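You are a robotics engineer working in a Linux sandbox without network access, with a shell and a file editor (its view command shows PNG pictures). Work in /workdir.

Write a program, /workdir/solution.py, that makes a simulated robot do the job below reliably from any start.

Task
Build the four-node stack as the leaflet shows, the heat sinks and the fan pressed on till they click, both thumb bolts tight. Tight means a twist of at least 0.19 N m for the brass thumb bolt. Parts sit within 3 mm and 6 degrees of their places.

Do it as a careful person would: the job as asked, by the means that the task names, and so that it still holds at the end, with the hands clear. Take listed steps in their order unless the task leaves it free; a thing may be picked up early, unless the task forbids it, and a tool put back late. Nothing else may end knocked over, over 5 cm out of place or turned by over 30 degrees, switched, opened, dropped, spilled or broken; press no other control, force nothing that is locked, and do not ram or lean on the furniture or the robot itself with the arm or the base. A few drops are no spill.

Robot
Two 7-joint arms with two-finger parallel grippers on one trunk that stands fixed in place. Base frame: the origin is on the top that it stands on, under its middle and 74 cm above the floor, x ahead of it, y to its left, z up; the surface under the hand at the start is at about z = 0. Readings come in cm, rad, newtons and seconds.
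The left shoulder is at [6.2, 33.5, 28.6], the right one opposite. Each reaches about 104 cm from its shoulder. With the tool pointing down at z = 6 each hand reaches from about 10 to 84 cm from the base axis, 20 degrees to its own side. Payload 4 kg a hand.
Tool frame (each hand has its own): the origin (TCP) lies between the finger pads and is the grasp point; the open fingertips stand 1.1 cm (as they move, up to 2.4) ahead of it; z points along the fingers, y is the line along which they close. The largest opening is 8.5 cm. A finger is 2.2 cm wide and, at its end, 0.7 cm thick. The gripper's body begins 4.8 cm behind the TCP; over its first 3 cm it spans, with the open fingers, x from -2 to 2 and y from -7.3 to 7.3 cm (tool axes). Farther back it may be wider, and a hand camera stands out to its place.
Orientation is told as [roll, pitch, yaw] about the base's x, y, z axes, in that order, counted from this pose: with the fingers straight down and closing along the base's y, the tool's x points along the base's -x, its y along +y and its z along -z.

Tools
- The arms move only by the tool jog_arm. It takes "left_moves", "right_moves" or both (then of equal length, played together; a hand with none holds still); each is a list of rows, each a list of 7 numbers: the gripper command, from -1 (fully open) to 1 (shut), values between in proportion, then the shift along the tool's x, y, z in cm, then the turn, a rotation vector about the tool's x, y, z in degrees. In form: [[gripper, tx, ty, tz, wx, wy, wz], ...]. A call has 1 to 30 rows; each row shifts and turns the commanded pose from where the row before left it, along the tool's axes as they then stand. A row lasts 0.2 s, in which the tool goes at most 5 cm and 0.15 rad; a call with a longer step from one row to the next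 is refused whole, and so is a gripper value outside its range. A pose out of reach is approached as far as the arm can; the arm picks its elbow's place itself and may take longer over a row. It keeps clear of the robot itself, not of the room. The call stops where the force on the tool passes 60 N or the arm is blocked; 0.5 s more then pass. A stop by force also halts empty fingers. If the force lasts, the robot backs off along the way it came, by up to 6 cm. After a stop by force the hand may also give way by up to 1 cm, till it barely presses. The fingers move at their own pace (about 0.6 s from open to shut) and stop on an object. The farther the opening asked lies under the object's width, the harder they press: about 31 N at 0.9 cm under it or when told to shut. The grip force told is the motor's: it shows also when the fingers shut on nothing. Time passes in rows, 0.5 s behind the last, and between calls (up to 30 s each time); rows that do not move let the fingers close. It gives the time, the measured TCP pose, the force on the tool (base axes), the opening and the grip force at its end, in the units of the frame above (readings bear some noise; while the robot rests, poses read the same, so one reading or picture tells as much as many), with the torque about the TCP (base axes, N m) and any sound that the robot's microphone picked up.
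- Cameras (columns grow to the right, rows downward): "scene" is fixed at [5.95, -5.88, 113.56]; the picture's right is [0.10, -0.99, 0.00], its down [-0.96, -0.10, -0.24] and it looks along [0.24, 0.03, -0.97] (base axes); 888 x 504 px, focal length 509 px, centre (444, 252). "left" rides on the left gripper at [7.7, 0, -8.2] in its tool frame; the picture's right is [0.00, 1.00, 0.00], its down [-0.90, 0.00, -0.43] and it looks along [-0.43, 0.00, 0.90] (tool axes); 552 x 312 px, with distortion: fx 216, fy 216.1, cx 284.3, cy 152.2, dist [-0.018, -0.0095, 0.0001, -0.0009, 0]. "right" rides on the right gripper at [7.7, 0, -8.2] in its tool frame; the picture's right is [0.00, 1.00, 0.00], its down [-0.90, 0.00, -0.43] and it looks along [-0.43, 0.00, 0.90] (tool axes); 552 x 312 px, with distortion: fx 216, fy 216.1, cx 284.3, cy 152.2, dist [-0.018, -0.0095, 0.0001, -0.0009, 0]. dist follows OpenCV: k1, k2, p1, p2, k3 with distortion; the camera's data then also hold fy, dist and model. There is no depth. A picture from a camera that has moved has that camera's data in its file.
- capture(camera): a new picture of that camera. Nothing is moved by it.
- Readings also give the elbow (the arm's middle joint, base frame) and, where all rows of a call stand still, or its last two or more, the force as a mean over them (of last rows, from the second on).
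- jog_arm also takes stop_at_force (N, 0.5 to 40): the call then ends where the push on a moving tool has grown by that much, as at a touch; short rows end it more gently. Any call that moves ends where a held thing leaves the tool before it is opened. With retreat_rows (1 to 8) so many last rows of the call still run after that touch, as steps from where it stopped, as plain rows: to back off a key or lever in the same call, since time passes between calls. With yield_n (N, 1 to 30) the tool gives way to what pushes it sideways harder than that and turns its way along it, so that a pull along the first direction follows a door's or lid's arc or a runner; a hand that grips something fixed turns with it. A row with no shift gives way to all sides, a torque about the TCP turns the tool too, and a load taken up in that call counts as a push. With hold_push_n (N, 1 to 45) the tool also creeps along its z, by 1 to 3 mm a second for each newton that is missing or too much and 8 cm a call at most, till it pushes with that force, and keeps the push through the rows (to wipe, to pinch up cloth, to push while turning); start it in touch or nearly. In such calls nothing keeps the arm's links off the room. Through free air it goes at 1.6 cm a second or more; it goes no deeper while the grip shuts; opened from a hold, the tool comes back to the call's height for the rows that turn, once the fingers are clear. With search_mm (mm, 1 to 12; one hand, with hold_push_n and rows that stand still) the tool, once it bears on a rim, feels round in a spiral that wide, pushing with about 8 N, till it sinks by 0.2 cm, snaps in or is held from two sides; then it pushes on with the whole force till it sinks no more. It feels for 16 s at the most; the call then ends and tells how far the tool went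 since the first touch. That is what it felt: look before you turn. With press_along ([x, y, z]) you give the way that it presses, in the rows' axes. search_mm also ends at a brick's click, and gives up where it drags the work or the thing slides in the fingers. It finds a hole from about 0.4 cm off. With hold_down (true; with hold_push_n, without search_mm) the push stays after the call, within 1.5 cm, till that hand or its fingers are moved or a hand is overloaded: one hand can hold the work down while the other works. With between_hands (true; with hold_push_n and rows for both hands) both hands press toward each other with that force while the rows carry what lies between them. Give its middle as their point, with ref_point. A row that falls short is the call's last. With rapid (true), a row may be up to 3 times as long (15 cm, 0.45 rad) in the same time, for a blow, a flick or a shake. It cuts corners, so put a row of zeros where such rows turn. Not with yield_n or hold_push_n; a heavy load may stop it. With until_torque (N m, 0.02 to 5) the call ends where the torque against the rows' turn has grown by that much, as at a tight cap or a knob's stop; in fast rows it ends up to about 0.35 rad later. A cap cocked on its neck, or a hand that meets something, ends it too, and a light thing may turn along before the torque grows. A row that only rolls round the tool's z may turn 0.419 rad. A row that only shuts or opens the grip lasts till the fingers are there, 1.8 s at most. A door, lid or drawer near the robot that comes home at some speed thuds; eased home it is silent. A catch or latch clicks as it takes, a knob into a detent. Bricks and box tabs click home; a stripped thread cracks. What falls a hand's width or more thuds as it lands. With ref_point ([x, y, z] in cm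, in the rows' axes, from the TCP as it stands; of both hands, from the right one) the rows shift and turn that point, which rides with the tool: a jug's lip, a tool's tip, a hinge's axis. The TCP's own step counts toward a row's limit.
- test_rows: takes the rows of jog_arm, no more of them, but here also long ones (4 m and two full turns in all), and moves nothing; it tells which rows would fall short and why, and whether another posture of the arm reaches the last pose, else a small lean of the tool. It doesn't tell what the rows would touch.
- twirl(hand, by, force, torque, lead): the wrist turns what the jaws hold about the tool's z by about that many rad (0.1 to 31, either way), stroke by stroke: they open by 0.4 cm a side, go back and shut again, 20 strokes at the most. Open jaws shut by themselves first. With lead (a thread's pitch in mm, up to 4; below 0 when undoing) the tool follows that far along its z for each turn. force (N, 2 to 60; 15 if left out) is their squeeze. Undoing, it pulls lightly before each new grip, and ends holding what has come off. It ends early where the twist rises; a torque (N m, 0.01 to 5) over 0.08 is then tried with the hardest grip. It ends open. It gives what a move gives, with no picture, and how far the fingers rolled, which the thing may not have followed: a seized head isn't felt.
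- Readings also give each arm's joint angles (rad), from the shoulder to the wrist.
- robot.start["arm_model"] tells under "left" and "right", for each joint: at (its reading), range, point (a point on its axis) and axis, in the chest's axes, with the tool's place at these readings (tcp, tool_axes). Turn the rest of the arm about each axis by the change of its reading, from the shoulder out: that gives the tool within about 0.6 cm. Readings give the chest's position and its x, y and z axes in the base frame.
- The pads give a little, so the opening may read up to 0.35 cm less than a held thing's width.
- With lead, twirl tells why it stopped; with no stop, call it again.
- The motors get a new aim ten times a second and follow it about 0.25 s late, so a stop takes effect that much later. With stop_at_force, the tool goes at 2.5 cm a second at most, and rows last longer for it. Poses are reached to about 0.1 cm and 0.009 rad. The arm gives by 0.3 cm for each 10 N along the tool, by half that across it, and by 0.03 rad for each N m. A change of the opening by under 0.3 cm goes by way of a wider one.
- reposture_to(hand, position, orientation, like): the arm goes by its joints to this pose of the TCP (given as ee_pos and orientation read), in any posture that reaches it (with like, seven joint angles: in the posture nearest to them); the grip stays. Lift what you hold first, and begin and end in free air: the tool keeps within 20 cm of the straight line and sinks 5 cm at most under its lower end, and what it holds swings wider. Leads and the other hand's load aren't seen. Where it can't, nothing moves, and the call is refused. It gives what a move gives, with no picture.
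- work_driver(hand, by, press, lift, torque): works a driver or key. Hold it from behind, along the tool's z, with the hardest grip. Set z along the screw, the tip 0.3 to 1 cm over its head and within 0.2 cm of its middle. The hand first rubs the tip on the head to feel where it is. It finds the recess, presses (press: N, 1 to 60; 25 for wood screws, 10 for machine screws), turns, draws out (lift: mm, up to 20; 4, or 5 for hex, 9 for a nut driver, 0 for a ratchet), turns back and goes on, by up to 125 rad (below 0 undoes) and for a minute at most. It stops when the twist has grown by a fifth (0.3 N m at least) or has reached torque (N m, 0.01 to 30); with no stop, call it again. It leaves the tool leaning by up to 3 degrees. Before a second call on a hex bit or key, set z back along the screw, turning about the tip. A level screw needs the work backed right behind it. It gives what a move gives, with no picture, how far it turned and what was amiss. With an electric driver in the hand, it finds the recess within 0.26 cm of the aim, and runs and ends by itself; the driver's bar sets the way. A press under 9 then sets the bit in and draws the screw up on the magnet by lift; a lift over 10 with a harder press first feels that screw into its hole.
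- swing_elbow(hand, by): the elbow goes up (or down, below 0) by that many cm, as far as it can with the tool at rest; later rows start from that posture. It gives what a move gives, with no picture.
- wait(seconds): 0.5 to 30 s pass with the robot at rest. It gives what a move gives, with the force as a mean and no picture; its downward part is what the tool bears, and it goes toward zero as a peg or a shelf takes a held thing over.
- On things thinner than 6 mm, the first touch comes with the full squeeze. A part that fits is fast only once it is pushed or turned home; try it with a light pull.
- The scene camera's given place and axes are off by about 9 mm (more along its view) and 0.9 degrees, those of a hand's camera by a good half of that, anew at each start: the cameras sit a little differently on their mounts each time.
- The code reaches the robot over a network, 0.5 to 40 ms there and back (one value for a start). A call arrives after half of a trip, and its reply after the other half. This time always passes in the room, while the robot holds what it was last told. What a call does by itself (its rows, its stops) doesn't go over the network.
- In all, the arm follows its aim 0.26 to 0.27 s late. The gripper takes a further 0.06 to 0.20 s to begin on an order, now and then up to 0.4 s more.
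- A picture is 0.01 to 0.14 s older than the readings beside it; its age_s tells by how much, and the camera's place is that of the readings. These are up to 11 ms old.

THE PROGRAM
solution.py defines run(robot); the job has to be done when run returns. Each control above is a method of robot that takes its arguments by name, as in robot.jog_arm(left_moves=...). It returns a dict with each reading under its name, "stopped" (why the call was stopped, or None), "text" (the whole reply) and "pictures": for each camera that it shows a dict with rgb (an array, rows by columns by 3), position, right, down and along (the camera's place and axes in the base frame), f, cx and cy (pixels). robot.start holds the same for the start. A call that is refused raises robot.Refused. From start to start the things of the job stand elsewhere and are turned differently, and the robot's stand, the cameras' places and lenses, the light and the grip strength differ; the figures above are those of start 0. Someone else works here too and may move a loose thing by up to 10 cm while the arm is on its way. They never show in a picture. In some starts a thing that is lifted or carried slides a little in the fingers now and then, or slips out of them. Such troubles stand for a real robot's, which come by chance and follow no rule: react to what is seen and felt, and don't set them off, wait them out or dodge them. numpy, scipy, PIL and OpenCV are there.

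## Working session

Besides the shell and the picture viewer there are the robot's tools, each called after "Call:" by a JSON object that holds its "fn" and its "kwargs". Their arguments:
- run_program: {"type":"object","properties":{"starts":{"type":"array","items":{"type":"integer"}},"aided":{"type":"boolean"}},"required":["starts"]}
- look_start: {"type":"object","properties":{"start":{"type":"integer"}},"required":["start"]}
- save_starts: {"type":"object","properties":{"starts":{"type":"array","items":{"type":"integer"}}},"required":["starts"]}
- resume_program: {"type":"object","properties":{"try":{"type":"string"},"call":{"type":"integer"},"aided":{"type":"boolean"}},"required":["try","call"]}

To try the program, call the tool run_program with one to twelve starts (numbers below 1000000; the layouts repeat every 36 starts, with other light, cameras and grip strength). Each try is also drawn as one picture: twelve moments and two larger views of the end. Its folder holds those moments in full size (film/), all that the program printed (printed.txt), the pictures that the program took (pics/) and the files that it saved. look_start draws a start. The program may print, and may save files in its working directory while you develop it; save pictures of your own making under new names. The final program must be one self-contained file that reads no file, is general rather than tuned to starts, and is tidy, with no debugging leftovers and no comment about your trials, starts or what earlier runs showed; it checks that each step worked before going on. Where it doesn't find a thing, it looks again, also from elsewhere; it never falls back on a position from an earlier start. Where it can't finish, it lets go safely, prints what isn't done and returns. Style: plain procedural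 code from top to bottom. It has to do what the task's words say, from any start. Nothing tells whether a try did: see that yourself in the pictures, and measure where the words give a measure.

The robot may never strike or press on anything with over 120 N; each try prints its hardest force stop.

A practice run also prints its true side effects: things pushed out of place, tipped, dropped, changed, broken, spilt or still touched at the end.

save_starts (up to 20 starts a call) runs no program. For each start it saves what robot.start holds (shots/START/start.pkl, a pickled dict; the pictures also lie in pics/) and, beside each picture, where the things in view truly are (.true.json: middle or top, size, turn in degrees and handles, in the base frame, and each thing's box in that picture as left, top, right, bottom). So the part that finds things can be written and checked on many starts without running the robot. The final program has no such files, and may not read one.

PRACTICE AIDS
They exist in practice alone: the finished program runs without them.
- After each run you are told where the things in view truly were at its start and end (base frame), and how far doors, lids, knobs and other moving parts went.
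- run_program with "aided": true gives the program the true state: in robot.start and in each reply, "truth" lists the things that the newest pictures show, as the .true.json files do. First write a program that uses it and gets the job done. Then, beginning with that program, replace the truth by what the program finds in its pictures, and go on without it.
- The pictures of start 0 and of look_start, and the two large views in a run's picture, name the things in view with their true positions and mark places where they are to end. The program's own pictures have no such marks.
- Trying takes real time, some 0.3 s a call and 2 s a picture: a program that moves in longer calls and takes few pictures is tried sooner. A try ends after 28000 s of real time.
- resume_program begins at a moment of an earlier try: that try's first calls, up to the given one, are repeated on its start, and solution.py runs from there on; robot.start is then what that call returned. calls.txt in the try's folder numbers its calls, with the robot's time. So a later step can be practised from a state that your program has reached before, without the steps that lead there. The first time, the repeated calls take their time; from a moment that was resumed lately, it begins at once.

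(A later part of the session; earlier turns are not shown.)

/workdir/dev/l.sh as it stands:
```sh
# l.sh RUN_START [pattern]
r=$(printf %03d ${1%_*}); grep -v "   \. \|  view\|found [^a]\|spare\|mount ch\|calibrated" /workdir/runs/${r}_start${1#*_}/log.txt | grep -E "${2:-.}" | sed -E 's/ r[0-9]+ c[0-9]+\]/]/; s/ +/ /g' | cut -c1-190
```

Call:
{"fn": "run_program", "kwargs": {"starts": [254,257,259,262,278,279,280,281,282,284,285,287], "aided": true}}

```text
start 254: the program ran to its end; ended at 1523 s after 724 calls; force stops 0; side effects: none; picture: runs/030_start254/film.png
truly, at the start (base frame, cm): stack base middle [20.9, -45.0, 1.0], turned -104.0 degrees; blue deck middle [34.5, -12.2, 1.7], turned -90.0 degrees; node board middle [18.1, -64.4, 2.4], turned -89.0 degrees; silver drive middle [32.5, -48.0, 1.1], turned 91.0 degrees; green deck middle [23.6, -28.7, 1.7], turned -89.0 degrees; node board middle [19.5, -81.5, 1.8], turned 87.0 degrees; silver drive middle [64.7, -76.5, 1.1], turned -124.0 degrees; yellow deck middle [7.2, -13.3, 1.7], turned -28.0 degrees; node board middle [30.9, -61.9, 2.4], turned 77.0 degrees; silver drive middle [36.4, -87.2, 1.1], turned -3.0 degrees; red deck middle [38.0, -30.5, 1.7], turned -89.0 degrees; node board middle [37.4, -79.2, 2.3], turned 136.0 degrees; silver drive middle [41.3, -64.1, 1.6], turned -176.0 degrees; white roof middle [40.1, -46.2, 0.6], turned -93.0 degrees; black heat sink middle [26.8, -86.0, 0.7], turned 36.0 degrees; black heat sink middle [41.0, -79.0, 0.7], turned -146.0 degrees
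truly, at the end (base frame, cm): stack base middle [20.8, -45.0, 1.0], turned -103.0 degrees; blue deck middle [20.8, -45.0, 3.1], turned -103.0 degrees; node board middle [19.1, -44.6, 3.0], turned -103.0 degrees; silver drive middle [24.6, -45.9, 5.6], turned -103.0 degrees; green deck middle [20.8, -45.0, 5.9], turned -103.0 degrees; yellow deck middle [20.8, -45.0, 8.7], turned -103.0 degrees; node board middle [19.1, -44.6, 8.6], turned -103.0 degrees; red deck middle [20.8, -45.0, 11.5], turned -103.0 degrees; white roof middle [20.8, -45.0, 13.1], turned -103.0 degrees; black heat sink middle [19.4, -43.4, 3.2], turned 77.0 degrees; roof fan middle [20.8, -45.0, 13.9], turned -103.0 degrees; brass thumb bolt middle [26.4, -40.9, 8.1], turned -113.0 degrees; brass thumb bolt middle [15.3, -49.1, 8.1], turned -112.0 degrees
The stack is built and both bolts are tight.

start 257: the program ran to its end; ended at 1378 s after 661 calls; force stops 0; side effects: none; picture: runs/030_start257/film.png
truly, at the start (base frame, cm): stack base middle [23.6, -0.9, 1.0], turned 45.0 degrees; blue deck middle [43.0, 31.3, 1.7], turned -88.0 degrees; silver drive middle [46.2, -10.5, 1.6], turned 0.0 degrees; green deck middle [26.1, 17.2, 1.7], turned -101.0 degrees; silver drive middle [46.2, -14.5, 1.6], turned 0.0 degrees; yellow deck middle [25.7, 31.8, 1.7], turned -91.0 degrees; node board middle [39.8, 3.0, 1.7], turned -146.0 degrees; silver drive middle [46.2, -18.5, 1.6], turned 0.0 degrees; red deck middle [40.6, 16.7, 1.7], turned -87.0 degrees; node board middle [28.2, -25.6, 2.2], turned -179.0 degrees; silver drive middle [46.2, -22.5, 1.6], turned 0.0 degrees; white roof middle [44.9, -0.4, 0.6], turned -99.0 degrees; black heat sink middle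 [30.6, -39.5, 0.7], turned 135.0 degrees; black heat sink middle [46.8, -41.2, 0.7], turned 167.0 degrees; black heat sink middle [60.0, -29.2, 0.7], turned 162.0 degrees; black heat sink middle [53.7, -38.2, 0.7], turned 37.0 degrees
truly, at the end (base frame, cm): stack base middle [23.7, -0.9, 1.0], turned 44.0 degrees; blue deck middle [23.7, -1.0, 3.1], turned 44.0 degrees; silver drive middle [21.0, 1.8, 2.8], turned 45.0 degrees; green deck middle [23.7, -1.0, 5.9], turned 45.0 degrees; silver drive middle [21.0, 1.8, 5.6], turned 44.0 degrees; yellow deck middle [23.7, -1.0, 8.7], turned 45.0 degrees; silver drive middle [20.9, 1.8, 8.4], turned 45.0 degrees; red deck middle [23.7, -1.0, 11.5], turned 45.0 degrees; silver drive middle [20.9, 1.8, 11.2], turned 45.0 degrees; white roof middle [23.7, -1.0, 13.1], turned 45.0 degrees; black heat sink middle [24.1, -3.1, 11.6], turned 44.0 degrees; roof fan middle [23.7, -1.0, 13.9], turned -135.0 degrees; brass thumb bolt middle [16.8, -1.4, 8.1], turned 47.0 degrees; brass thumb bolt middle [30.5, -0.5, 8.1], turned 45.0 degrees
The stack is built and both bolts are tight.

start 259: the program ran to its end; ended at 1422 s after 667 calls; force stops 0; side effects: none; picture: runs/030_start259/film.png
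truly, at the start (base frame, cm): stack base middle [23.2, -3.7, 1.0], turned -11.0 degrees; blue deck middle [40.6, 32.4, 1.7], turned -84.0 degrees; node board middle [15.4, -23.8, 2.4], turned -24.0 degrees; silver drive middle [47.2, -9.6, 1.6], turned -4.0 degrees; green deck middle [24.9, 15.6, 1.7], turned -120.0 degrees; node board middle [19.9, -39.0, 1.9], turned 60.0 degrees; silver drive middle [42.3, -29.4, 1.1], turned -7.0 degrees; yellow deck middle [20.1, 34.1, 1.7], turned -94.0 degrees; node board middle [37.8, 1.2, 1.6], turned -172.0 degrees; silver drive middle [46.7, -17.6, 1.6], turned -4.0 degrees; red deck middle [43.5, 18.1, 1.7], turned -92.0 degrees; node board middle [63.0, -38.2, 1.5], turned 118.0 degrees; silver drive middle [43.5, -38.6, 1.1], turned -83.0 degrees; white roof middle [42.8, 0.6, 0.6], turned -97.0 degrees; black heat sink middle [48.3, -39.4, 0.7], turned 165.0 degrees; black heat sink middle [32.8, -41.9, 0.7], turned 39.0 degrees
truly, at the end (base frame, cm): stack base middle [23.3, -3.7, 1.0], turned -11.0 degrees; blue deck middle [23.3, -3.7, 3.1], turned -10.0 degrees; green deck middle [23.3, -3.7, 5.9], turned -10.0 degrees; yellow deck middle [23.3, -3.7, 8.7], turned -10.0 degrees; red deck middle [23.3, -3.7, 11.5], turned -10.0 degrees; node board middle [23.1, -5.4, 11.4], turned -10.0 degrees; white roof middle [23.3, -3.7, 13.1], turned -10.0 degrees; black heat sink middle [21.9, -5.1, 11.6], turned -10.0 degrees; roof fan middle [23.3, -3.7, 13.9], turned -100.0 degrees; brass thumb bolt middle [18.9, 1.6, 8.1], turned -25.0 degrees; brass thumb bolt middle [27.6, -9.1, 8.1], turned -24.0 degrees
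The stack is built and both bolts are tight.

start 262: the program ran to its end; ended at 1506 s after 728 calls; force stops 0; side effects: none; picture: runs/030_start262/film.png
truly, at the start (base frame, cm): stack base middle [25.5, -28.8, 1.0], turned -86.0 degrees; blue deck middle [40.3, 2.2, 1.7], turned -80.0 degrees; node board middle [13.5, -42.5, 2.0], turned -162.0 degrees; silver drive middle [46.3, -39.2, 1.6], turned 9.0 degrees; green deck middle [25.3, -12.9, 1.7], turned -94.0 degrees; node board middle [19.4, -55.9, 2.6], turned 31.0 degrees; silver drive middle [46.9, -43.2, 1.6], turned 9.0 degrees; yellow deck middle [13.8, 3.8, 1.7], turned -115.0 degrees; node board middle [27.7, -45.8, 2.4], turned 11.0 degrees; silver drive middle [47.6, -47.1, 1.6], turned 9.0 degrees; red deck middle [44.0, -13.2, 1.7], turned -91.0 degrees; node board middle [44.1, -64.8, 1.5], turned 126.0 degrees; silver drive middle [33.6, -69.5, 1.1], turned -12.0 degrees; white roof middle [44.3, -28.5, 0.6], turned -13.0 degrees; black heat sink middle [38.0, -63.2, 0.7], turned -152.0 degrees; black heat sink middle [46.4, -61.3, 0.7], turned -148.0 degrees
truly, at the end (base frame, cm): stack base middle [25.5, -27.5, 1.0], turned -89.0 degrees; blue deck middle [25.5, -27.5, 3.1], turned -89.0 degrees; green deck middle [25.5, -27.5, 5.9], turned -89.0 degrees; yellow deck middle [25.5, -27.5, 8.7], turned -89.0 degrees; red deck middle [25.5, -27.5, 11.5], turned -89.0 degrees; node board middle [23.8, -27.5, 11.4], turned -89.0 degrees; white roof middle [25.5, -27.5, 13.1], turned -89.0 degrees; black heat sink middle [23.8, -26.3, 11.6], turned 91.0 degrees; roof fan middle [25.5, -27.5, 13.9], turned 1.0 degrees; brass thumb bolt middle [29.8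, -22.2, 8.1], turned -142.0 degrees; brass thumb bolt middle [21.1, -32.9, 8.1], turned -103.0 degrees
The stack is built and both bolts are tight.

start 278: the program ran to its end; ended at 1542 s after 757 calls; force stops 0; side effects: none; picture: runs/030_start278/film.png
truly, at the start (base frame, cm): stack base middle [22.6, -8.1, 1.0], turned 88.0 degrees; blue deck middle [44.2, 25.4, 1.7], turned -64.0 degrees; node board middle [17.6, -37.5, 0.8], turned 76.0 degrees; silver drive middle [44.7, -13.9, 1.6], turned 6.0 degrees; green deck middle [16.9, 9.4, 1.7], turned 127.0 degrees; node board middle [30.2, -26.8, 2.2], turned -6.0 degrees; silver drive middle [62.0, -30.6, 1.1], turned 171.0 degrees; yellow deck middle [26.6, 28.0, 1.7], turned -94.0 degrees; node board middle [39.1, -4.7, 1.9], turned -89.0 degrees; silver drive middle [69.6, -34.5, 1.1], turned -70.0 degrees; red deck middle [40.6, 9.3, 1.7], turned 166.0 degrees; node board middle [44.0, -39.7, 0.8], turned 105.0 degrees; silver drive middle [45.9, -25.8, 1.6], turned 6.0 degrees; white roof middle [44.1, -4.6, 0.6], turned -179.0 degrees; black heat sink middle [30.9, -43.2, 0.7], turned -81.0 degrees; black heat sink middle [62.8, -37.5, 0.7], turned -54.0 degrees
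truly, at the end (base frame, cm): stack base middle [22.6, -8.2, 1.0], turned 89.0 degrees; blue deck middle [22.6, -8.2, 3.1], turned 89.0 degrees; node board middle [24.3, -8.2, 11.4], turned 89.0 degrees; green deck middle [22.6, -8.2, 5.9], turned 89.0 degrees; yellow deck middle [22.6, -8.2, 8.7], turned 89.0 degrees; red deck middle [22.6, -8.2, 11.5], turned 89.0 degrees; white roof middle [22.6, -8.2, 13.1], turned 89.0 degrees; roof fan middle [22.6, -8.2, 13.9], turned 178.0 degrees; brass thumb bolt middle [18.0, -13.3, 8.1], turned 99.0 degrees; brass thumb bolt middle [27.2, -3.0, 8.1], turned 105.0 degrees
The stack is built and both bolts are tight.

start 279: the program ran to its end; ended at 1793 s after 818 calls; force stops 0; side effects: none; picture: runs/030_start279/film.png
truly, at the start (base frame, cm): stack base middle [19.4, -13.9, 1.0], turned -3.0 degrees; blue deck middle [43.5, 17.3, 1.7], turned -80.0 degrees; node board middle [16.8, -31.7, 0.8], turned -61.0 degrees; silver drive middle [45.6, -26.0, 1.6], turned 2.0 degrees; green deck middle [22.4, 1.3, 1.7], turned 169.0 degrees; node board middle [43.7, -50.2, 0.8], turned 90.0 degrees; silver drive middle [45.7, -30.0, 1.6], turned 2.0 degrees; yellow deck middle [16.9, 20.2, 1.7], turned -175.0 degrees; node board middle [30.2, -27.1, 2.0], turned 84.0 degrees; silver drive middle [45.9, -34.0, 1.6], turned 2.0 degrees; red deck middle [42.4, 1.7, 1.7], turned 2.0 degrees; node board middle [46.4, -41.9, 1.6], turned 2.0 degrees; silver drive middle [64.2, -44.2, 1.1], turned -173.0 degrees; white roof middle [44.5, -14.9, 0.6], turned -90.0 degrees; black heat sink middle [50.3, -57.0, 0.7], turned 92.0 degrees; black heat sink middle [38.5, -52.6, 0.7], turned 164.0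 degrees
truly, at the end (base frame, cm): stack base middle [19.4, -14.0, 1.0], turned -2.0 degrees; blue deck middle [19.4, -14.0, 3.1], turned -2.0 degrees; green deck middle [19.5, -14.0, 5.9], turned -2.0 degrees; yellow deck middle [19.4, -14.0, 8.7], turned -2.0 degrees; red deck middle [19.4, -14.0, 11.5], turned -2.0 degrees; node board middle [19.4, -15.7, 11.4], turned -2.0 degrees; white roof middle [19.4, -14.0, 13.1], turned -2.0 degrees; black heat sink middle [18.1, -15.7, 11.6], turned -3.0 degrees; roof fan middle [19.4, -14.0, 13.9], turned 178.0 degrees; brass thumb bolt middle [14.4, -9.3, 8.1], turned -27.0 degrees; brass thumb bolt middle [24.5, -18.6, 8.1], turned -27.0 degrees
The stack is built and both bolts are tight.

start 280: the program ran to its end; ended at 1488 s after 716 calls; force stops 0; side effects: none; picture: runs/030_start280/film.png
truly, at the start (base frame, cm): stack base middle [22.5, -16.8, 1.0], turned -153.0 degrees; blue deck middle [40.4, 16.4, 1.7], turned -92.0 degrees; node board middle [40.3, -18.2, 1.9], turned 42.0 degrees; silver drive middle [45.7, -27.8, 1.6], turned 4.0 degrees; green deck middle [28.2, -0.3, 1.7], turned -175.0 degrees; node board middle [25.8, -44.6, 2.4], turned -90.0 degrees; silver drive middle [63.0, -44.8, 1.1], turned -49.0 degrees; yellow deck middle [15.6, 16.7, 1.7], turned 26.0 degrees; node board middle [16.1, -46.8, 0.8], turned 12.0 degrees; silver drive middle [49.4, -45.3, 1.1], turned 79.0 degrees; red deck middle [44.0, 0.5, 1.7], turned -24.0 degrees; node board middle [35.6, -52.1, 1.7], turned -129.0 degrees; silver drive middle [46.2, -53.0, 1.1], turned -148.0 degrees; white roof middle [39.9, -17.0, 0.6], turned -100.0 degrees; black heat sink middle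 [23.3, -55.2, 0.7], turned 120.0 degrees; black heat sink middle [28.5, -53.8, 0.7], turned 27.0 degrees
truly, at the end (base frame, cm): stack base middle [22.5, -16.8, 1.0], turned -153.0 degrees; blue deck middle [22.5, -16.8, 3.1], turned -153.0 degrees; green deck middle [22.5, -16.8, 5.9], turned -153.0 degrees; yellow deck middle [22.5, -16.8, 8.7], turned -153.0 degrees; node board middle [21.6, -15.3, 11.4], turned -153.0 degrees; red deck middle [22.5, -16.8, 11.5], turned -153.0 degrees; white roof middle [22.5, -16.8, 13.1], turned -153.0 degrees; roof fan middle [22.5, -16.8, 13.9], turned 27.0 degrees; brass thumb bolt middle [15.8, -15.3, 8.1], turned -166.0 degrees; brass thumb bolt middle [29.2, -18.4, 8.1], turned -168.0 degrees
The stack is built and both bolts are tight.

start 281: the program ran to its end; ended at 1521 s after 728 calls; force stops 0; side effects: none; picture: runs/030_start281/film.png
truly, at the start (base frame, cm): stack base middle [28.7, -6.0, 1.0], turned -90.0 degrees; blue deck middle [45.2, 27.2, 1.7], turned -94.0 degrees; node board middle [28.3, -43.0, 2.3], turned -73.0 degrees; silver drive middle [15.5, -10.7, 1.1], turned -26.0 degrees; green deck middle [27.1, 10.0, 1.7], turned -9.0 degrees; node board middle [19.0, -37.3, 2.8], turned -74.0 degrees; silver drive middle [44.7, -12.9, 1.1], turned -1.0 degrees; yellow deck middle [17.6, 26.2, 1.7], turned -87.0 degrees; node board middle [32.3, -18.8, 1.9], turned -3.0 degrees; silver drive middle [46.2, -23.5, 1.6], turned 0.0 degrees; red deck middle [40.9, 10.3, 1.7], turned -88.0 degrees; node board middle [44.7, -30.4, 2.1], turned 56.0 degrees; silver drive middle [44.5, -41.3, 1.1], turned 64.0 degrees; white roof middle [44.7, -4.5, 0.6], turned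 -92.0 degrees; black heat sink middle [38.0, -45.3, 0.7], turned -166.0 degrees; black heat sink middle [61.1, -40.9, 0.7], turned -175.0 degrees
truly, at the end (base frame, cm): stack base middle [28.6, -6.1, 1.0], turned -90.0 degrees; blue deck middle [28.6, -6.1, 3.1], turned -90.0 degrees; green deck middle [28.6, -6.1, 5.9], turned -90.0 degrees; node board middle [27.0, -6.1, 11.4], turned -90.0 degrees; yellow deck middle [28.7, -6.0, 8.7], turned -90.0 degrees; red deck middle [28.7, -6.0, 11.5], turned -90.0 degrees; white roof middle [28.7, -6.1, 13.1], turned -90.0 degrees; black heat sink middle [27.0, -4.8, 11.6], turned 91.0 degrees; roof fan middle [28.7, -6.1, 13.9], turned -90.0 degrees; brass thumb bolt middle [33.1, -0.8, 8.1], turned -102.0 degrees; brass thumb bolt middle [24.2, -11.3, 8.1], turned -98.0 degrees
The stack is built and both bolts are tight.

start 282: the program ran to its end; ended at 1663 s after 741 calls; force stops 0; side effects: none; picture: runs/030_start282/film.png
truly, at the start (base frame, cm): stack base middle [28.7, -1.0, 1.0], turned -90.0 degrees; blue deck middle [43.7, 32.3, 1.7], turned -86.0 degrees; node board middle [37.6, -35.6, 1.9], turned -56.0 degrees; silver drive middle [50.2, 16.7, 1.1], turned 110.0 degrees; green deck middle [19.3, 16.8, 1.7], turned -73.0 degrees; node board middle [16.0, -9.3, 0.8], turned -54.0 degrees; silver drive middle [46.2, -14.5, 1.6], turned 0.0 degrees; yellow deck middle [29.7, 32.8, 1.7], turned -90.0 degrees; node board middle [48.9, -3.3, 1.7], turned 43.0 degrees; silver drive middle [62.7, -32.1, 1.1], turned 92.0 degrees; red deck middle [40.3, 17.5, 1.7], turned -85.0 degrees; node board middle [24.9, -34.2, 2.4], turned 12.0 degrees; silver drive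 middle [68.3, -35.1, 1.1], turned 144.0 degrees; white roof middle [45.3, 1.6, 0.6], turned 146.0 degrees; black heat sink middle [46.1, -32.5, 0.7], turned -48.0 degrees; black heat sink middle [59.0, -40.8, 0.7], turned -176.0 degrees
truly, at the end (base frame, cm): stack base middle [28.7, -1.0, 1.0], turned -91.0 degrees; blue deck middle [28.8, -0.9, 3.1], turned -91.0 degrees; node board middle [27.1, -1.0, 3.0], turned -91.0 degrees; silver drive middle [32.7, -1.0, 5.6], turned -91.0 degrees; green deck middle [28.8, -1.0, 5.9], turned -91.0 degrees; node board middle [27.1, -1.0, 5.8], turned -91.0 degrees; silver drive middle [32.7, -1.0, 2.8], turned -91.0 degrees; yellow deck middle [28.8, -1.0, 8.7], turned -91.0 degrees; node board middle [27.1, -1.0, 11.4], turned -91.0 degrees; silver drive middle [32.7, -1.0, 8.4], turned -91.0 degrees; red deck middle [28.8, -1.0, 11.5], turned -91.0 degrees; node board middle [27.1, -1.0, 8.6], turned -91.0 degrees; silver drive middle [32.7, -1.0, 11.2], turned -90.0 degrees; white roof middle [28.8, -1.0, 13.1], turned -91.0 degrees; black heat sink middle [27.1, 0.3, 3.2], turned 90.0 degrees; black heat sink middle [27.1, 0.2, 11.6], turned 89.0 degrees
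The stack is built and both bolts are tight.

start 284: the program ran to its end; ended at 1306 s after 635 calls; force stops 0; side effects: none; picture: runs/030_start284/film.png
truly, at the start (base frame, cm): stack base middle [20.3, 0.9, 1.0], turned -10.0 degrees; blue deck middle [45.7, 32.7, 1.7], turned 80.0 degrees; node board middle [45.7, -40.6, 1.5], turned -6.0 degrees; silver drive middle [67.9, -28.5, 1.1], turned -148.0 degrees; green deck middle [22.8, 15.8, 1.7], turned -174.0 degrees; node board middle [34.5, -14.8, 2.6], turned -81.0 degrees; silver drive middle [46.4, -13.4, 1.6], turned -4.0 degrees; yellow deck middle [25.9, 31.6, 1.7], turned -167.0 degrees; node board middle [17.5, -18.7, 0.8], turned 92.0 degrees; silver drive middle [46.1, -17.4, 1.6], turned -4.0 degrees; red deck middle [42.2, 17.6, 1.7], turned -85.0 degrees; node board middle [40.2, 4.0, 1.9], turned 42.0 degrees; silver drive middle [45.0, -29.2, 1.1], turned -60.0 degrees; white roof middle [44.7, 0.5, 0.6], turned -92.0 degrees; black heat sink middle [61.9, -39.2, 0.7], turned -133.0 degrees; black heat sink middle [34.6, -38.5, 0.7], turned -117.0 degrees
truly, at the end (base frame, cm): stack base middle [20.3, 1.0, 1.0], turned -10.0 degrees; blue deck middle [20.3, 1.0, 3.1], turned -10.0 degrees; node board middle [20.1, -0.6, 11.4], turned -9.0 degrees; green deck middle [20.4, 1.0, 5.9], turned -9.0 degrees; yellow deck middle [20.4, 1.1, 8.7], turned -9.0 degrees; red deck middle [20.4, 1.1, 11.5], turned -9.0 degrees; white roof middle [20.4, 1.0, 13.1], turned -9.0 degrees; black heat sink middle [18.9, -0.4, 11.6], turned -9.0 degrees; roof fan middle [20.4, 1.0, 13.9], turned -9.0 degrees; brass thumb bolt middle [15.8, 6.2, 8.1], turned -51.0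 degrees; brass thumb bolt middle [24.7, -4.3, 8.1], turned -44.0 degrees
The stack is built and both bolts are tight.

start 285: the program ran to its end; ended at 1261 s after 624 calls; force stops 0; side effects: none; picture: runs/030_start285/film.png
truly, at the start (base frame, cm): stack base middle [29.8, -41.4, 1.0], turned -93.0 degrees; blue deck middle [37.8, -7.4, 1.7], turned -87.0 degrees; node board middle [44.7, -50.0, 2.1], turned 106.0 degrees; silver drive middle [48.5, -16.3, 1.1], turned 101.0 degrees; green deck middle [21.2, -26.2, 1.7], turned -93.0 degrees; node board middle [25.8, -69.6, 2.4], turned -90.0 degrees; silver drive middle [12.7, -40.2, 1.1], turned 1.0 degrees; yellow deck middle [17.9, -11.1, 1.7], turned 5.0 degrees; node board middle [22.6, -57.9, 2.4], turned -15.0 degrees; red deck middle [40.3, -24.2, 1.7], turned -91.0 degrees; node board middle [41.2, -73.3, 2.3], turned 155.0 degrees; silver drive middle [46.2, -61.4, 1.6], turned -1.0 degrees; white roof middle [44.3, -38.7, 0.6], turned -97.0 degrees; black heat sink middle [63.6, -68.3, 0.7], turned -76.0 degrees; black heat sink middle [46.3, -73.3, 0.7], turned -177.0 degrees; black heat sink middle [36.0, -82.1, 0.7], turned -179.0 degrees
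truly, at the end (base frame, cm): stack base middle [29.9, -41.3, 1.0], turned -93.0 degrees; blue deck middle [29.9, -41.3, 3.1], turned -93.0 degrees; node board middle [28.2, -41.2, 8.6], turned -93.0 degrees; green deck middle [29.9, -41.3, 5.9], turned -93.0 degrees; silver drive middle [33.8, -41.4, 11.2], turned -93.0 degrees; yellow deck middle [29.9, -41.3, 8.7], turned -93.0 degrees; node board middle [28.2, -41.2, 11.4], turned -93.0 degrees; red deck middle [29.9, -41.3, 11.5], turned -93.0 degrees; node board middle [28.3, -41.2, 3.0], turned -93.0 degrees; silver drive middle [33.8, -41.4, 5.6], turned 87.0 degrees; white roof middle [29.9, -41.3, 13.1], turned -93.0 degrees; black heat sink middle [28.3, -40.0, 3.2], turned -92.0 degrees; roof fan middle [29.9, -41.3, 13.9], turned -93.0 degrees; brass thumb bolt middle [34.6, -36.3, 8.1], turned -124.0 degrees; brass thumb bolt middle [25.2, -46.4, 8.1], turned -119.0 degrees
The stack is built and both bolts are tight.

start 287: the program ran to its end; ended at 1889 s after 930 calls; force stops 0; side effects: none; picture: runs/030_start287/film.png
truly, at the start (base frame, cm): stack base middle [23.2, -22.5, 1.0], turned 174.0 degrees; blue deck middle [40.0, 12.4, 1.7], turned -167.0 degrees; node board middle [21.5, -35.6, 2.6], turned 85.0 degrees; silver drive middle [45.1, -30.2, 1.6], turned 2.0 degrees; green deck middle [18.5, -2.5, 1.7], turned 30.0 degrees; node board middle [19.9, -49.5, 1.7], turned 137.0 degrees; silver drive middle [45.3, -34.2, 1.6], turned 2.0 degrees; yellow deck middle [11.9, 14.3, 1.7], turned 5.0 degrees; node board middle [30.1, -37.4, 2.4], turned -75.0 degrees; silver drive middle [42.4, -58.5, 1.1], turned -20.0 degrees; red deck middle [43.5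, -4.0, 1.7], turned -91.0 degrees; node board middle [38.6, -23.1, 1.7], turned 118.0 degrees; silver drive middle [66.7, -49.3, 1.1], turned 43.0 degrees; white roof middle [43.7, -18.7, 0.6], turned -84.0 degrees; black heat sink middle [61.4, -59.2, 0.7], turned -104.0 degrees; black heat sink middle [19.5, -38.8, 0.7], turned 109.0 degrees
truly, at the end (base frame, cm): stack base middle [23.2, -22.6, 1.0], turned 174.0 degrees; blue deck middle [23.2, -22.6, 3.1], turned 174.0 degrees; node board middle [23.4, -21.0, 11.4], turned 174.0 degrees; green deck middle [23.2, -22.6, 5.9], turned 174.0 degrees; node board middle [23.4, -21.0, 8.6], turned 174.0 degrees; yellow deck middle [23.3, -22.6, 8.7], turned 174.0 degrees; node board middle [23.4, -20.9, 5.8], turned 174.0 degrees; red deck middle [23.3, -22.6, 11.5], turned 174.0 degrees; node board middle [23.4, -20.9, 3.0], turned 174.0 degrees; white roof middle [23.3, -22.6, 13.1], turned 174.0 degrees; roof fan middle [23.3, -22.6, 13.9], turned 174.0 degrees; brass thumb bolt middle [18.5, -17.6, 8.1], turned 169.0 degrees; brass thumb bolt middle [28.0, -27.6, 8.1], turned 170.0 degrees
The stack is built and both bolts are tight.
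```

```bash
cd /workdir; cat dev/audit.py; python dev/audit.py 30; cut -c1-250 /tmp/stock.txt | sed -E 's/.*(boa:[^ ]*).*(hea:.*)/\1 \2/'
```

```text
import glob,re,sys
for d in sorted(glob.glob(f'/workdir/runs/{int(sys.argv[1]):03d}_*')):
    L=open(d+'/log.txt').read()
    fin=[]
    for seg in L.split('TIGHTEN')[1:]:
        s=re.findall(r'stroke (\d+) (\w+) (\w+) \[.*?\] (\S+) (\S+)',seg); k=re.findall(r'knob .*',seg)
        fin.append(' '.join(f"{a}{'F' if b=='True' else ''}{'r' if c=='True' else ''}:{t}" for a,b,c,t,f in s[-3:])+f' g{s[-1][4]}' if s else 'none')
    print(d[-3:],'snap',L.count('heard: snap'),'miss',L.count('MISS'),'slip',L.count('left the tool'),'thud',L.count('thud'),'slid',L.count('SLID'),'det',L.count(' detour '),'push',L.count(' push '),'surv',L.count('NOTE survey'),'ref',L.count('REFUSED'),'|',' | '.join(fin))
254 snap 5 miss 1 slip 0 thud 0 slid 2 det 3 push 0 surv 0 ref 0 | 1706r:-0.04 1732Fr:-0.24 1733Fr:-0.16 g41.7 | 1699r:-0.02 1730Fr:-0.22 1731Fr:-0.24 g41.9 | 1r:-0.14 7Fr:0.03 13Fr:0.02 g41.6
257 snap 5 miss 1 slip 1 thud 1 slid 2 det 0 push 1 surv 0 ref 0 | 1711r:-0.07 1730Fr:-0.06 1750Fr:0.06 g24.3 | 1686r:-0.03 1725Fr:0.05 1740Fr:-0.01 g24.3
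259 snap 5 miss 0 slip 0 thud 0 slid 1 det 2 push 0 surv 0 ref 1 | 1747r:-0.01 1758Fr:-0.1 1770Fr:-0.07 g23.9 | 1692r:-0.02 1729Fr:-0.14 1740Fr:-0.03 g24.2
262 snap 5 miss 1 slip 1 thud 0 slid 1 det 3 push 0 surv 0 ref 0 | 1727r:-0.03 1763Fr:0.02 1770Fr:-0.1 g43.8 | 1692r:-0.03 1728Fr:-0.12 1737Fr:-0.08 g43.5
278 snap 5 miss 3 slip 2 thud 0 slid 7 det 3 push 0 surv 0 ref 0 | 1708r:-0.06 1734Fr:-0.09 1736Fr:-0.05 g33.1 | 1714r:-0.05 1743Fr:-0.13 1744Fr:-0.14 g32.7
279 snap 5 miss 2 slip 0 thud 0 slid 4 det 6 push 0 surv 0 ref 0 | 1709r:-0.07 1728Fr:-0.11 1751Fr:-0.07 g33.8 | 1697r:-0.05 1730Fr:-0.12 1734Fr:-0.14 g34.2
280 snap 5 miss 0 slip 0 thud 0 slid 0 det 5 push 0 surv 0 ref 0 | 1707r:-0.08 1740Fr:-0.01 1744Fr:-0.07 g25.1 | 1706r:-0.05 1728Fr:-0.06 1750Fr:-0.02 g24.6
281 snap 5 miss 2 slip 0 thud 0 slid 0 det 3 push 0 surv 0 ref 0 | 1744r:-0.18 1751Fr:0.04 1759Fr:-0.01 g34.1 | 1691r:-0.03 1718Fr:-0.01 1719Fr:-0.03 g33.9
282 snap 5 miss 6 slip 3 thud 0 slid 3 det 3 push 0 surv 0 ref 0 | 1703r:-0.04 1723Fr:-0.06 1729Fr:-0.14 g37.9 | 1698r:-0.08 1720Fr:-0.05 1722Fr:-0.24 g37.9
284 snap 5 miss 0 slip 0 thud 0 slid 2 det 2 push 0 surv 0 ref 0 | 1716r:-0.04 1743Fr:0.12 1744Fr:-0.02 g33.6 | 1701r:-0.04 1736Fr:-0.07 1736Fr:-0.11 g33.6
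285 snap 5 miss 0 slip 0 thud 0 slid 2 det 2 push 0 surv 0 ref 0 | 1748r:-0.08 1767Fr:-0.01 1768Fr:-0.13 g20.8 | 1752r:-0.04 1765Fr:0.0 1780Fr:-0.06 g20.5
287 snap 5 miss 2 slip 0 thud 1 slid 2 det 4 push 0 surv 0 ref 3 | 1706r:-0.08 1723Fr:-0.06 1740Fr:-0.05 g26.6 | 1743r:-0.03 1761Fr:-0.06 1763Fr:-0.21 g26.3
boa:34,27,24,22 hea:46,35,34,33 dri:35,35,30,28
boa:31,25,21,18 hea:37,34,28,25 dri:28,26,26,17,(10)
boa:29,26,23,23 hea:38,33,30 dri:31,28,26,20
   BAD heat sink [41.0, -79.0, 0.7] yaw -146.0 tilt 0: d 15.75 dyaw 1.8 dtilt 0.0 sc 0.38
boa:29,27,26,24 hea:40,38,33,32 dri:27,22,22,21
boa:29,28,21,19 hea:35,34,30,27 dri:30,26,24,23
boa:34,29,29,24 hea:44,40,35,33 dri:32,29,26,25
boa:31,30,27,24 hea:36,35,34,31 dri:32,27,26,17,(14)
boa:25,25,17,13 hea:41,37,35,29 dri:31,27,27,23
boa:34,33,31,25 hea:43,37,32 dri:33,33,28,22
   BAD heat sink [16.2, -23.2, 0.7] yaw -173.0 tilt 0: d 34.27 dyaw 29.5 dtilt 0.0 sc 0.37
boa:25,21,20,19 hea:30,29,26,25 dri:30,27,24,21
boa:24,22,22,20 hea:40,38,30,30 dri:32,30,27,23,(11)
boa:29,28,24,21 hea:43,42,39,33 dri:32,31,27,24
boa:30,26,25,25 hea:39,37,36 dri:33,26,22,17
boa:24,22,22,21 hea:33,33,32,27 dri:27,25,23,19
boa:31,26,22,19 hea:41,40,39,39 dri:29,28,27,26,(9)
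boa:30,24,21,20 hea:35,34,34,27 dri:34,33,28,27
boa:32,26,25,21 hea:42,38,38,9,9 dri:34,31,27,25,(10)
   BAD roof [44.7, -39.5, 0.6] yaw -92.0 tilt 0: d 1.13 dyaw 89.8 dtilt 0.0 sc 0.11
boa:28,28,25,23 hea:48,38,37 dri:35,32,30,26,(9)
boa:31,27,24,18 hea:41,33,33,32 dri:31,26,24,24
boa:27,20,20,20 hea:43,43,40,35 dri:35,32,29,26,(10)
boa:29,27,25,23 hea:39,39,38,36 dri:39,36,33,32
boa:33,27,25,24 hea:40,35,35,34 dri:33,26,25,24
boa:28,26,25,24 hea:46,40,39,36,(11) dri:31,30,29,26,(10)
boa:29,27,26,26 hea:42,38,37,33 dri:35,27,26,16
boa:29,27,25,23 hea:43,42,41,41 dri:33,28,22,21
boa:29,29,25,25 hea:40,36 dri:35,27,25,23
   BAD heat sink [15.6, -39.9, 0.7] yaw -75.0 tilt 0: d 23.38 dyaw 23.2 dtilt 0.0 sc 0.40
boa:27,23,22,19 hea:36,33,30,29 dri:31,25,25,23,(9)
boa:30,29,27,27 hea:46,45,39,39 dri:35,33,30,15
boa:29,28,27,22 hea:43,42,37,35 dri:37,30,30,28,(8)
boa:26,23,21,21 hea:42,37,31 dri:36,33,30,21
boa:32,30,29,16 hea:42,41,38,36,(9) dri:33,30,29,26
boa:31,31,30,27 hea:44,42,41,39 dri:37,35,30,28,(8)
boa:36,24,23,22 hea:46,45,44,43 dri:36,31,28,28
boa:27,27,25,25 hea:40,39,32,28 dri:36,35,28,28
boa:28,24,24,21 hea:44,41,41,37 dri:30,29,28,21
boa:27,27,26,25 hea:44,37,31,8 dri:34,29,25,19
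   BAD heat sink [19.5, -38.8, 0.7] yaw 109.0 tilt 0: d 27.90 dyaw 52.1 dtilt 0.0 sc 0.37
```

```bash
cd /workdir && for s in 254 257 259 262 278 279 280 281 282 284 285 287; do echo "== $s"; sh dev/l.sh 30_$s 'MISS|NOTE|CRASH|LOST|lost' | cut -c1-150; done
```

```text
== 254
[390 790s] MISS
== 257
[437 858s] MISS
== 259
== 262
[71 136s] NOTE moved base 0.48 [25.58 -28.74 -0.00] yaw -85.8 tilt 0.0 [25.54 -27.55 -0.00] yaw -88.1 tilt 0.0
[81 158s] MISS
== 278
[66 126s] MISS
[214 411s] MISS
[326 622s] MISS
== 279
[436 875s] MISS
[482 1001s] MISS
== 280
== 281
[227 424s] MISS
[452 894s] MISS
== 282
[92 169s] MISS
[214 432s] MISS
[227 476s] MISS
[333 720s] MISS
[390 855s] MISS
[541 1178s] MISS
== 284
== 285
== 287
[109 207s] MISS
[261 499s] MISS
```

```bash
cd /workdir && cat dev/m.sh; for s in 254 279 281 287; do echo "== $s"; sh dev/m.sh 30_$s 170; done; sh dev/l.sh 30_254 'TIGHTEN|knob|support roof'
```

```text
# m.sh RUN_START : short story: only plans that are not plain, or that were followed by trouble
sh /workdir/dev/l.sh $1 "PLAN|MISS|TIGHT|ROOM|RESULT|stack|REFUS|CRASH|Error|NOTE|STOP|again|way up|TRUE diff|left the tool" | sed -E 's/tool \[.*//; s/ by \[.*//; s/TRUE differs/TRUE/; s/heat sink/sink/g; s/-?0\.00\]/0]/g; s/ tilt 0\.0//g; s/found again/  ag/; s/(  ag.*yaw.*) \[.*/\1/; s/([0-9]\.[0-9]{2})[0-9]+/\1/g; s/ [0-9]+s\]/]/; s/(TIGHTEN [a-z]+ [0-9]+).*/\1/; s/ yaw (-?[0-9]+)\.[0-9]/ y\1/g' | awk '/PLAN/&&/ seat /{ held=$0; next} {if(held&&/MISS|TRUE|NOTE/) print held; held=""; print}' | cut -c1-${2:-125}
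== 254
[59] TRUE drive [36.4, -87.2, 1.1] -3.0 0
[59] TRUE sink [41.0, -79.0, 0.7] -146.0 0
[66]   ag drive 13 0.24 [36.31 -87.19 0] y176
[66] ROOM 5.27 30 None
[281] PLAN drive detour right 7.2 [36.31 -87.19 0] y176 to [10.68 -67.09 0] y-71 
[298] TRUE drive [10.6, -67.1, 1.1] 109.0 0
[304]   ag drive 13 0.18 [10.63 -67.14 0] y109
[385] PLAN drive detour right 6.1 [64.53 -76.44 0] y56 to [10.19 -71.08 0] y21 
[390] MISS
[393] TRUE drive [64.7, -76.5, 1.1] -124.0 0
[401]   ag drive 13 0.19 [64.60 -76.43 0] y56
[412]   ag drive 27 0.18 [64.60 -76.44 0] y56
[424]   ag drive 8 0.26 [64.71 -76.52 -0.10] y56 tilt 3.1
[424] PLAN drive detour right 6.5 [64.71 -76.52 -0.10] y56 tilt 3.1 to [10.39 -78.37 0] y-21 
[442] TRUE drive [10.3, -78.4, 1.1] 159.0 0
[448]   ag drive 13 0.32 [10.35 -78.33 -0.01] y-20 tilt 1.2
[466] PLAN sink look right 2.2 [40.96 -78.90 0] y33 
[475]   ag sink 13 0.3 [40.97 -78.91 0] y32
[481] way up sink 1.21 0.0
[568] TIGHTEN right 150
[634] TIGHTEN right 150
[701] TIGHTEN right 140
[724] RESULT []
== 279
[56] TRUE drive [64.2, -44.2, 1.1] -173.0 0
[63]   ag yellow deck 13 0.34 [16.91 20.18 0] y-175
[75]   ag drive 13 0.17 [64.00 -44.24 0] y6
[85]   ag drive 27 0.14 [64.03 -44.27 0] y7
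[95]   ag drive 8 0.19 [64.05 -44.10 -0.08] y-171 tilt 4.8
[95] ROOM 4.0 30 None
[232] PLAN sink detour right 5.6 [62.99 -54.47 0] y110 to [45.87 15.22 0] y111 
[258]   ag sink 13 0.35 [45.97 15.05 -0.01] y112 tilt 0.1
[318] PLAN drive seat right 1.3 [45.81 -34.07 0.50] y1 
[339] TRUE drive [19.8, -10.2, 8.4] -3.0 0
[339] PLAN sink detour right 6.5 [17.52 -54.75 0] y116 to [40.40 11.99 0] y71 
[359] TRUE sink [40.3, 12.0, 0.7] 71.0 0
[365]   ag sink 13 0.41 [40.30 12.00 -0.01] y71 tilt 0.1
[430] PLAN drive detour right 5.1 [64.05 -44.10 -0.08] y-171 tilt 4.8 to [50.07 5.04 0] y-70 
[436] MISS
[450]   ag drive 13 0.18 [64.13 -44.29 0] y7
[459]   ag drive 27 0.22 [64.11 -44.08 -0.08] y-171 tilt 4.8
[459] PLAN drive detour right 6.2 [64.11 -44.08 -0.08] y-171 tilt 4.8 to [48.18 5.34 0] y-74 
[473] TRUE drive [64.2, -44.5, 1.1] 170.0 0
[481]   ag drive 13 0.17 [64.12 -44.43 -0.08] y170 tilt 5.0
[481] PLAN drive seat right 3.3 [64.12 -44.43 -0.08] y170 tilt 5.0 
[482] MISS
[493]   ag drive 13 0.17 [64.06 -44.98 -0.13] y-10 tilt 10.2
[502]   ag drive 27 0.17 [64.04 -44.98 -0.13] y-10 tilt 10.2
[512]   ag drive 8 0.17 [64.04 -44.98 -0.13] y-10 tilt 10.2
[512] PLAN drive detour right 8.5 [64.04 -44.98 -0.13] y-10 tilt 10.2 to [44.22 1.27 0] y45 
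[529] TRUE drive [43.8, 1.5, 1.1] -130.0 0
[535]   ag drive 13 0.13 [43.74 1.55 0] y48
[544]   ag drive 27 0.18 [43.77 1.49 0] y48
[564] PLAN sink detour right 6.4 [50.32 -57.12 0] y92 to [40.29 0.05 0] y58 
[584] TRUE sink [40.2, 0.0, 0.7] 58.0 0
[590]   ag sink 13 0.39 [40.25 -0.02 0] y59
[681] TIGHTEN left 150
[750] TIGHTEN left 150
[818] RESULT []
== 281
[56] ROOM 4.0 30 None
[218] PLAN sink seat right 2.2 [66.04 -36.09 0] y106 
[227] TRUE sink [69.0, -45.0, 0.7] -72.0 0
[227] MISS
[239]   ag sink 13 0.4 [68.98 -44.92 0] y108
[276] PLAN board seat left 2.5 [28.26 -42.97 1.44] y-73 tilt 3.5 
[297] TRUE sink [27.4, -44.9, 0.7] 33.0 0
[327] PLAN sink look left 1.7 [27.42 -44.96 0] y33 
[337]   ag sink 13 0.37 [27.42 -44.98 0] y33
[343] way up sink 4.53 0.0
[381] PLAN board detour right 6.6 [19.07 -36.92 2.02] y-73 tilt 23.8 to [49.27 15.60 0] y57 
[406] TRUE board [49.5, 15.6, 0.8] 59.0 0
[412]   ag board 13 0.27 [49.50 15.52 0] y59
[451] PLAN sink detour right 5.9 [68.98 -44.92 0] y108 to [50.41 15.92 0] y-160 
[452] MISS
[463]   ag sink 13 0.39 [69.00 -44.93 0] y108
[463] PLAN sink detour right 6.8 [69.00 -44.93 0] y108 to [44.80 -38.73 0] y138 
[481] TRUE sink [44.4, -38.4, 0.7] -41.0 0
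[487]   ag sink 13 0.43 [44.36 -38.39 0] y138
[584] TIGHTEN left 150
[660] TIGHTEN left 150
[728] RESULT []
== 287
[59] TRUE drive [66.7, -49.3, 1.1] 43.0 0
[65]   ag drive 13 0.36 [66.68 -49.31 0] y43
[65] ROOM 4.0 30 None
[84] PLAN board seat left 1.2 [38.74 -23.30 0.92] y117 tilt 10.9 
[96] TRUE sink [19.5, -38.8, 0.7] 109.0 0
[103] TRUE board [23.1, -20.9, 8.1] 174.0 0
[106] TRUE board [26.4, -18.7, 16.2] -170.0 15
[109] TRUE board [24.9, -24.3, 16.3] 90.0 15
[109] MISS
[112] TRUE board [24.9, -24.3, 16.1] 90.0 15
[115] TRUE board [19.5, -21.4, 3.3] -13.0 17
[119]   ag board 13 0.15 [19.42 -21.62 2.49] y-12 tilt 16.5
[128]   ag board 27 0.22 [19.41 -21.63 2.49] y-12 tilt 16.5
[161] PLAN drive seat left 1.6 [45.10 -30.23 0.50] y2 
[254] TRUE drive [44.9, 7.3, 1.1] -179.0 0
[261] MISS
[270]   ag drive 13 0.29 [44.89 7.23 0] y-178
[388] PLAN sink detour right 4.4 [61.44 -59.20 0] y75 to [48.64 13.64 0] y-158 
[408] TRUE sink [48.7, 13.8, 0.7] 22.0 0
[414]   ag sink 13 0.44 [48.74 13.83 -0.02] y-158 tilt 0.3
[504] PLAN sink detour right 8.4 [50.79 -59.93 0] y98 to [39.39 10.16 0] y175 
[531]   ag sink 13 0.44 [39.31 10.23 0] y26
[569] PLAN board detour right 9.5 [21.76 -35.81 1.82] y84 tilt 23.3 to [33.91 5.11 0] y-69 
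[590] TRUE board [34.4, 5.0, 0.8] -76.0 0
[590] TRUE sink [19.6, -38.8, 0.7] 108.0 0
[596]   ag board 13 0.25 [34.39 5.09 -0.20] y-76 tilt 0.2
[625] PLAN drive detour right 4.8 [42.38 -58.55 0] y159 to [50.28 5.78 0] y-153 
[645] TRUE drive [50.4, 5.9, 1.1] 26.0 0
[651]   ag drive 13 0.24 [50.42 6.01 -0.03] y-153 tilt 0.4
[672] PLAN sink look right 3.6 [19.58 -38.87 0] y108 
[684]   ag sink 13 0.4 [19.59 -38.81 0] y108
[690] way up sink 3.88 0.0
[782] TIGHTEN left 150
[851] TIGHTEN left 150
[927] RESULT []
[530 1097s] support roof 0.23 0.57 [-1.46 -0.49 -0. -0. 0. 0.04]
[546 1131s] support roof 0.37 0.55 [-1.24 -0.72 0. -0. 0. 0.08]
[562 1164s] support roof 0.33 0.63 [-0.97 -1.52 0. -0. 0. 0.52]
[568 1176s] TIGHTEN right 150 2.4783289120692538 [-0.38 -0.07 -0. 2.29 -0. 0.92 2.82]
[572 1187s] support roof 0.34 0.63 [-1.94 -0.8 -0. 0. -0. 0.24]
[572 1187s] knob (array([-0.01, -0.17, 0.41]), np.float64(0.06)) (array([-0.06, -0.22, 4.5 ]), np.float64(0.35))
[634 1338s] support roof 0.31 0.63 [-2.85 -0.99 -0. -0. -0. 0.87]
[634 1338s] knob (array([-0.16, -0.44, 0.16]), np.float64(0.31)) (array([-0.44, -0.31, 4.12]), np.float64(0.19))
[634 1338s] TIGHTEN right 150 2.7887710976508826 [-1.05 -0.17 -0. 2.37 -0. 0.94 0.87]
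[639 1348s] support roof 0.3 0.52 [ 1.31 -0.12 -0. -0. -0. -0.03]
[639 1348s] knob (array([-0.54, 0.04, 2.12]), np.float64(0.28)) (array([-0.04, -0.06, 3.93]), np.float64(0.28))
[701 1495s] support roof 0.16 0.52 [ 0.01 -0.59 -0. -0. -0. -0.35]
[701 1495s] knob (array([ 0.02, -0.15, -0.18]), np.float64(-0.01)) (array([0.05, 0.07, 4.86]), np.float64(-0.0))
[701 1495s] TIGHTEN right 140 2.931628240508026 [-1.05 -0.17 -0. 2.37 -0. 0.94 0.52]
[705 1499s] support roof 0.35 0.53 [ 2.63 -0.56 -0. -0. -0. -0.2 ]
[705 1499s] knob (array([ 0.02, 0.04, -0.73]), np.float64(0.28)) (array([-0.04, -0. , 5.22]), np.float64(0.07))
[723 1519s] support roof 0.35 0.53 [ 0.27 0.18 -0. -0. -0. -0.03]
[723 1519s] knob (array([ 0.04, 0.05, -0.89]), np.float64(0.25)) (array([-0.01, 0.11, 5.17]), np.float64(0.04))
```

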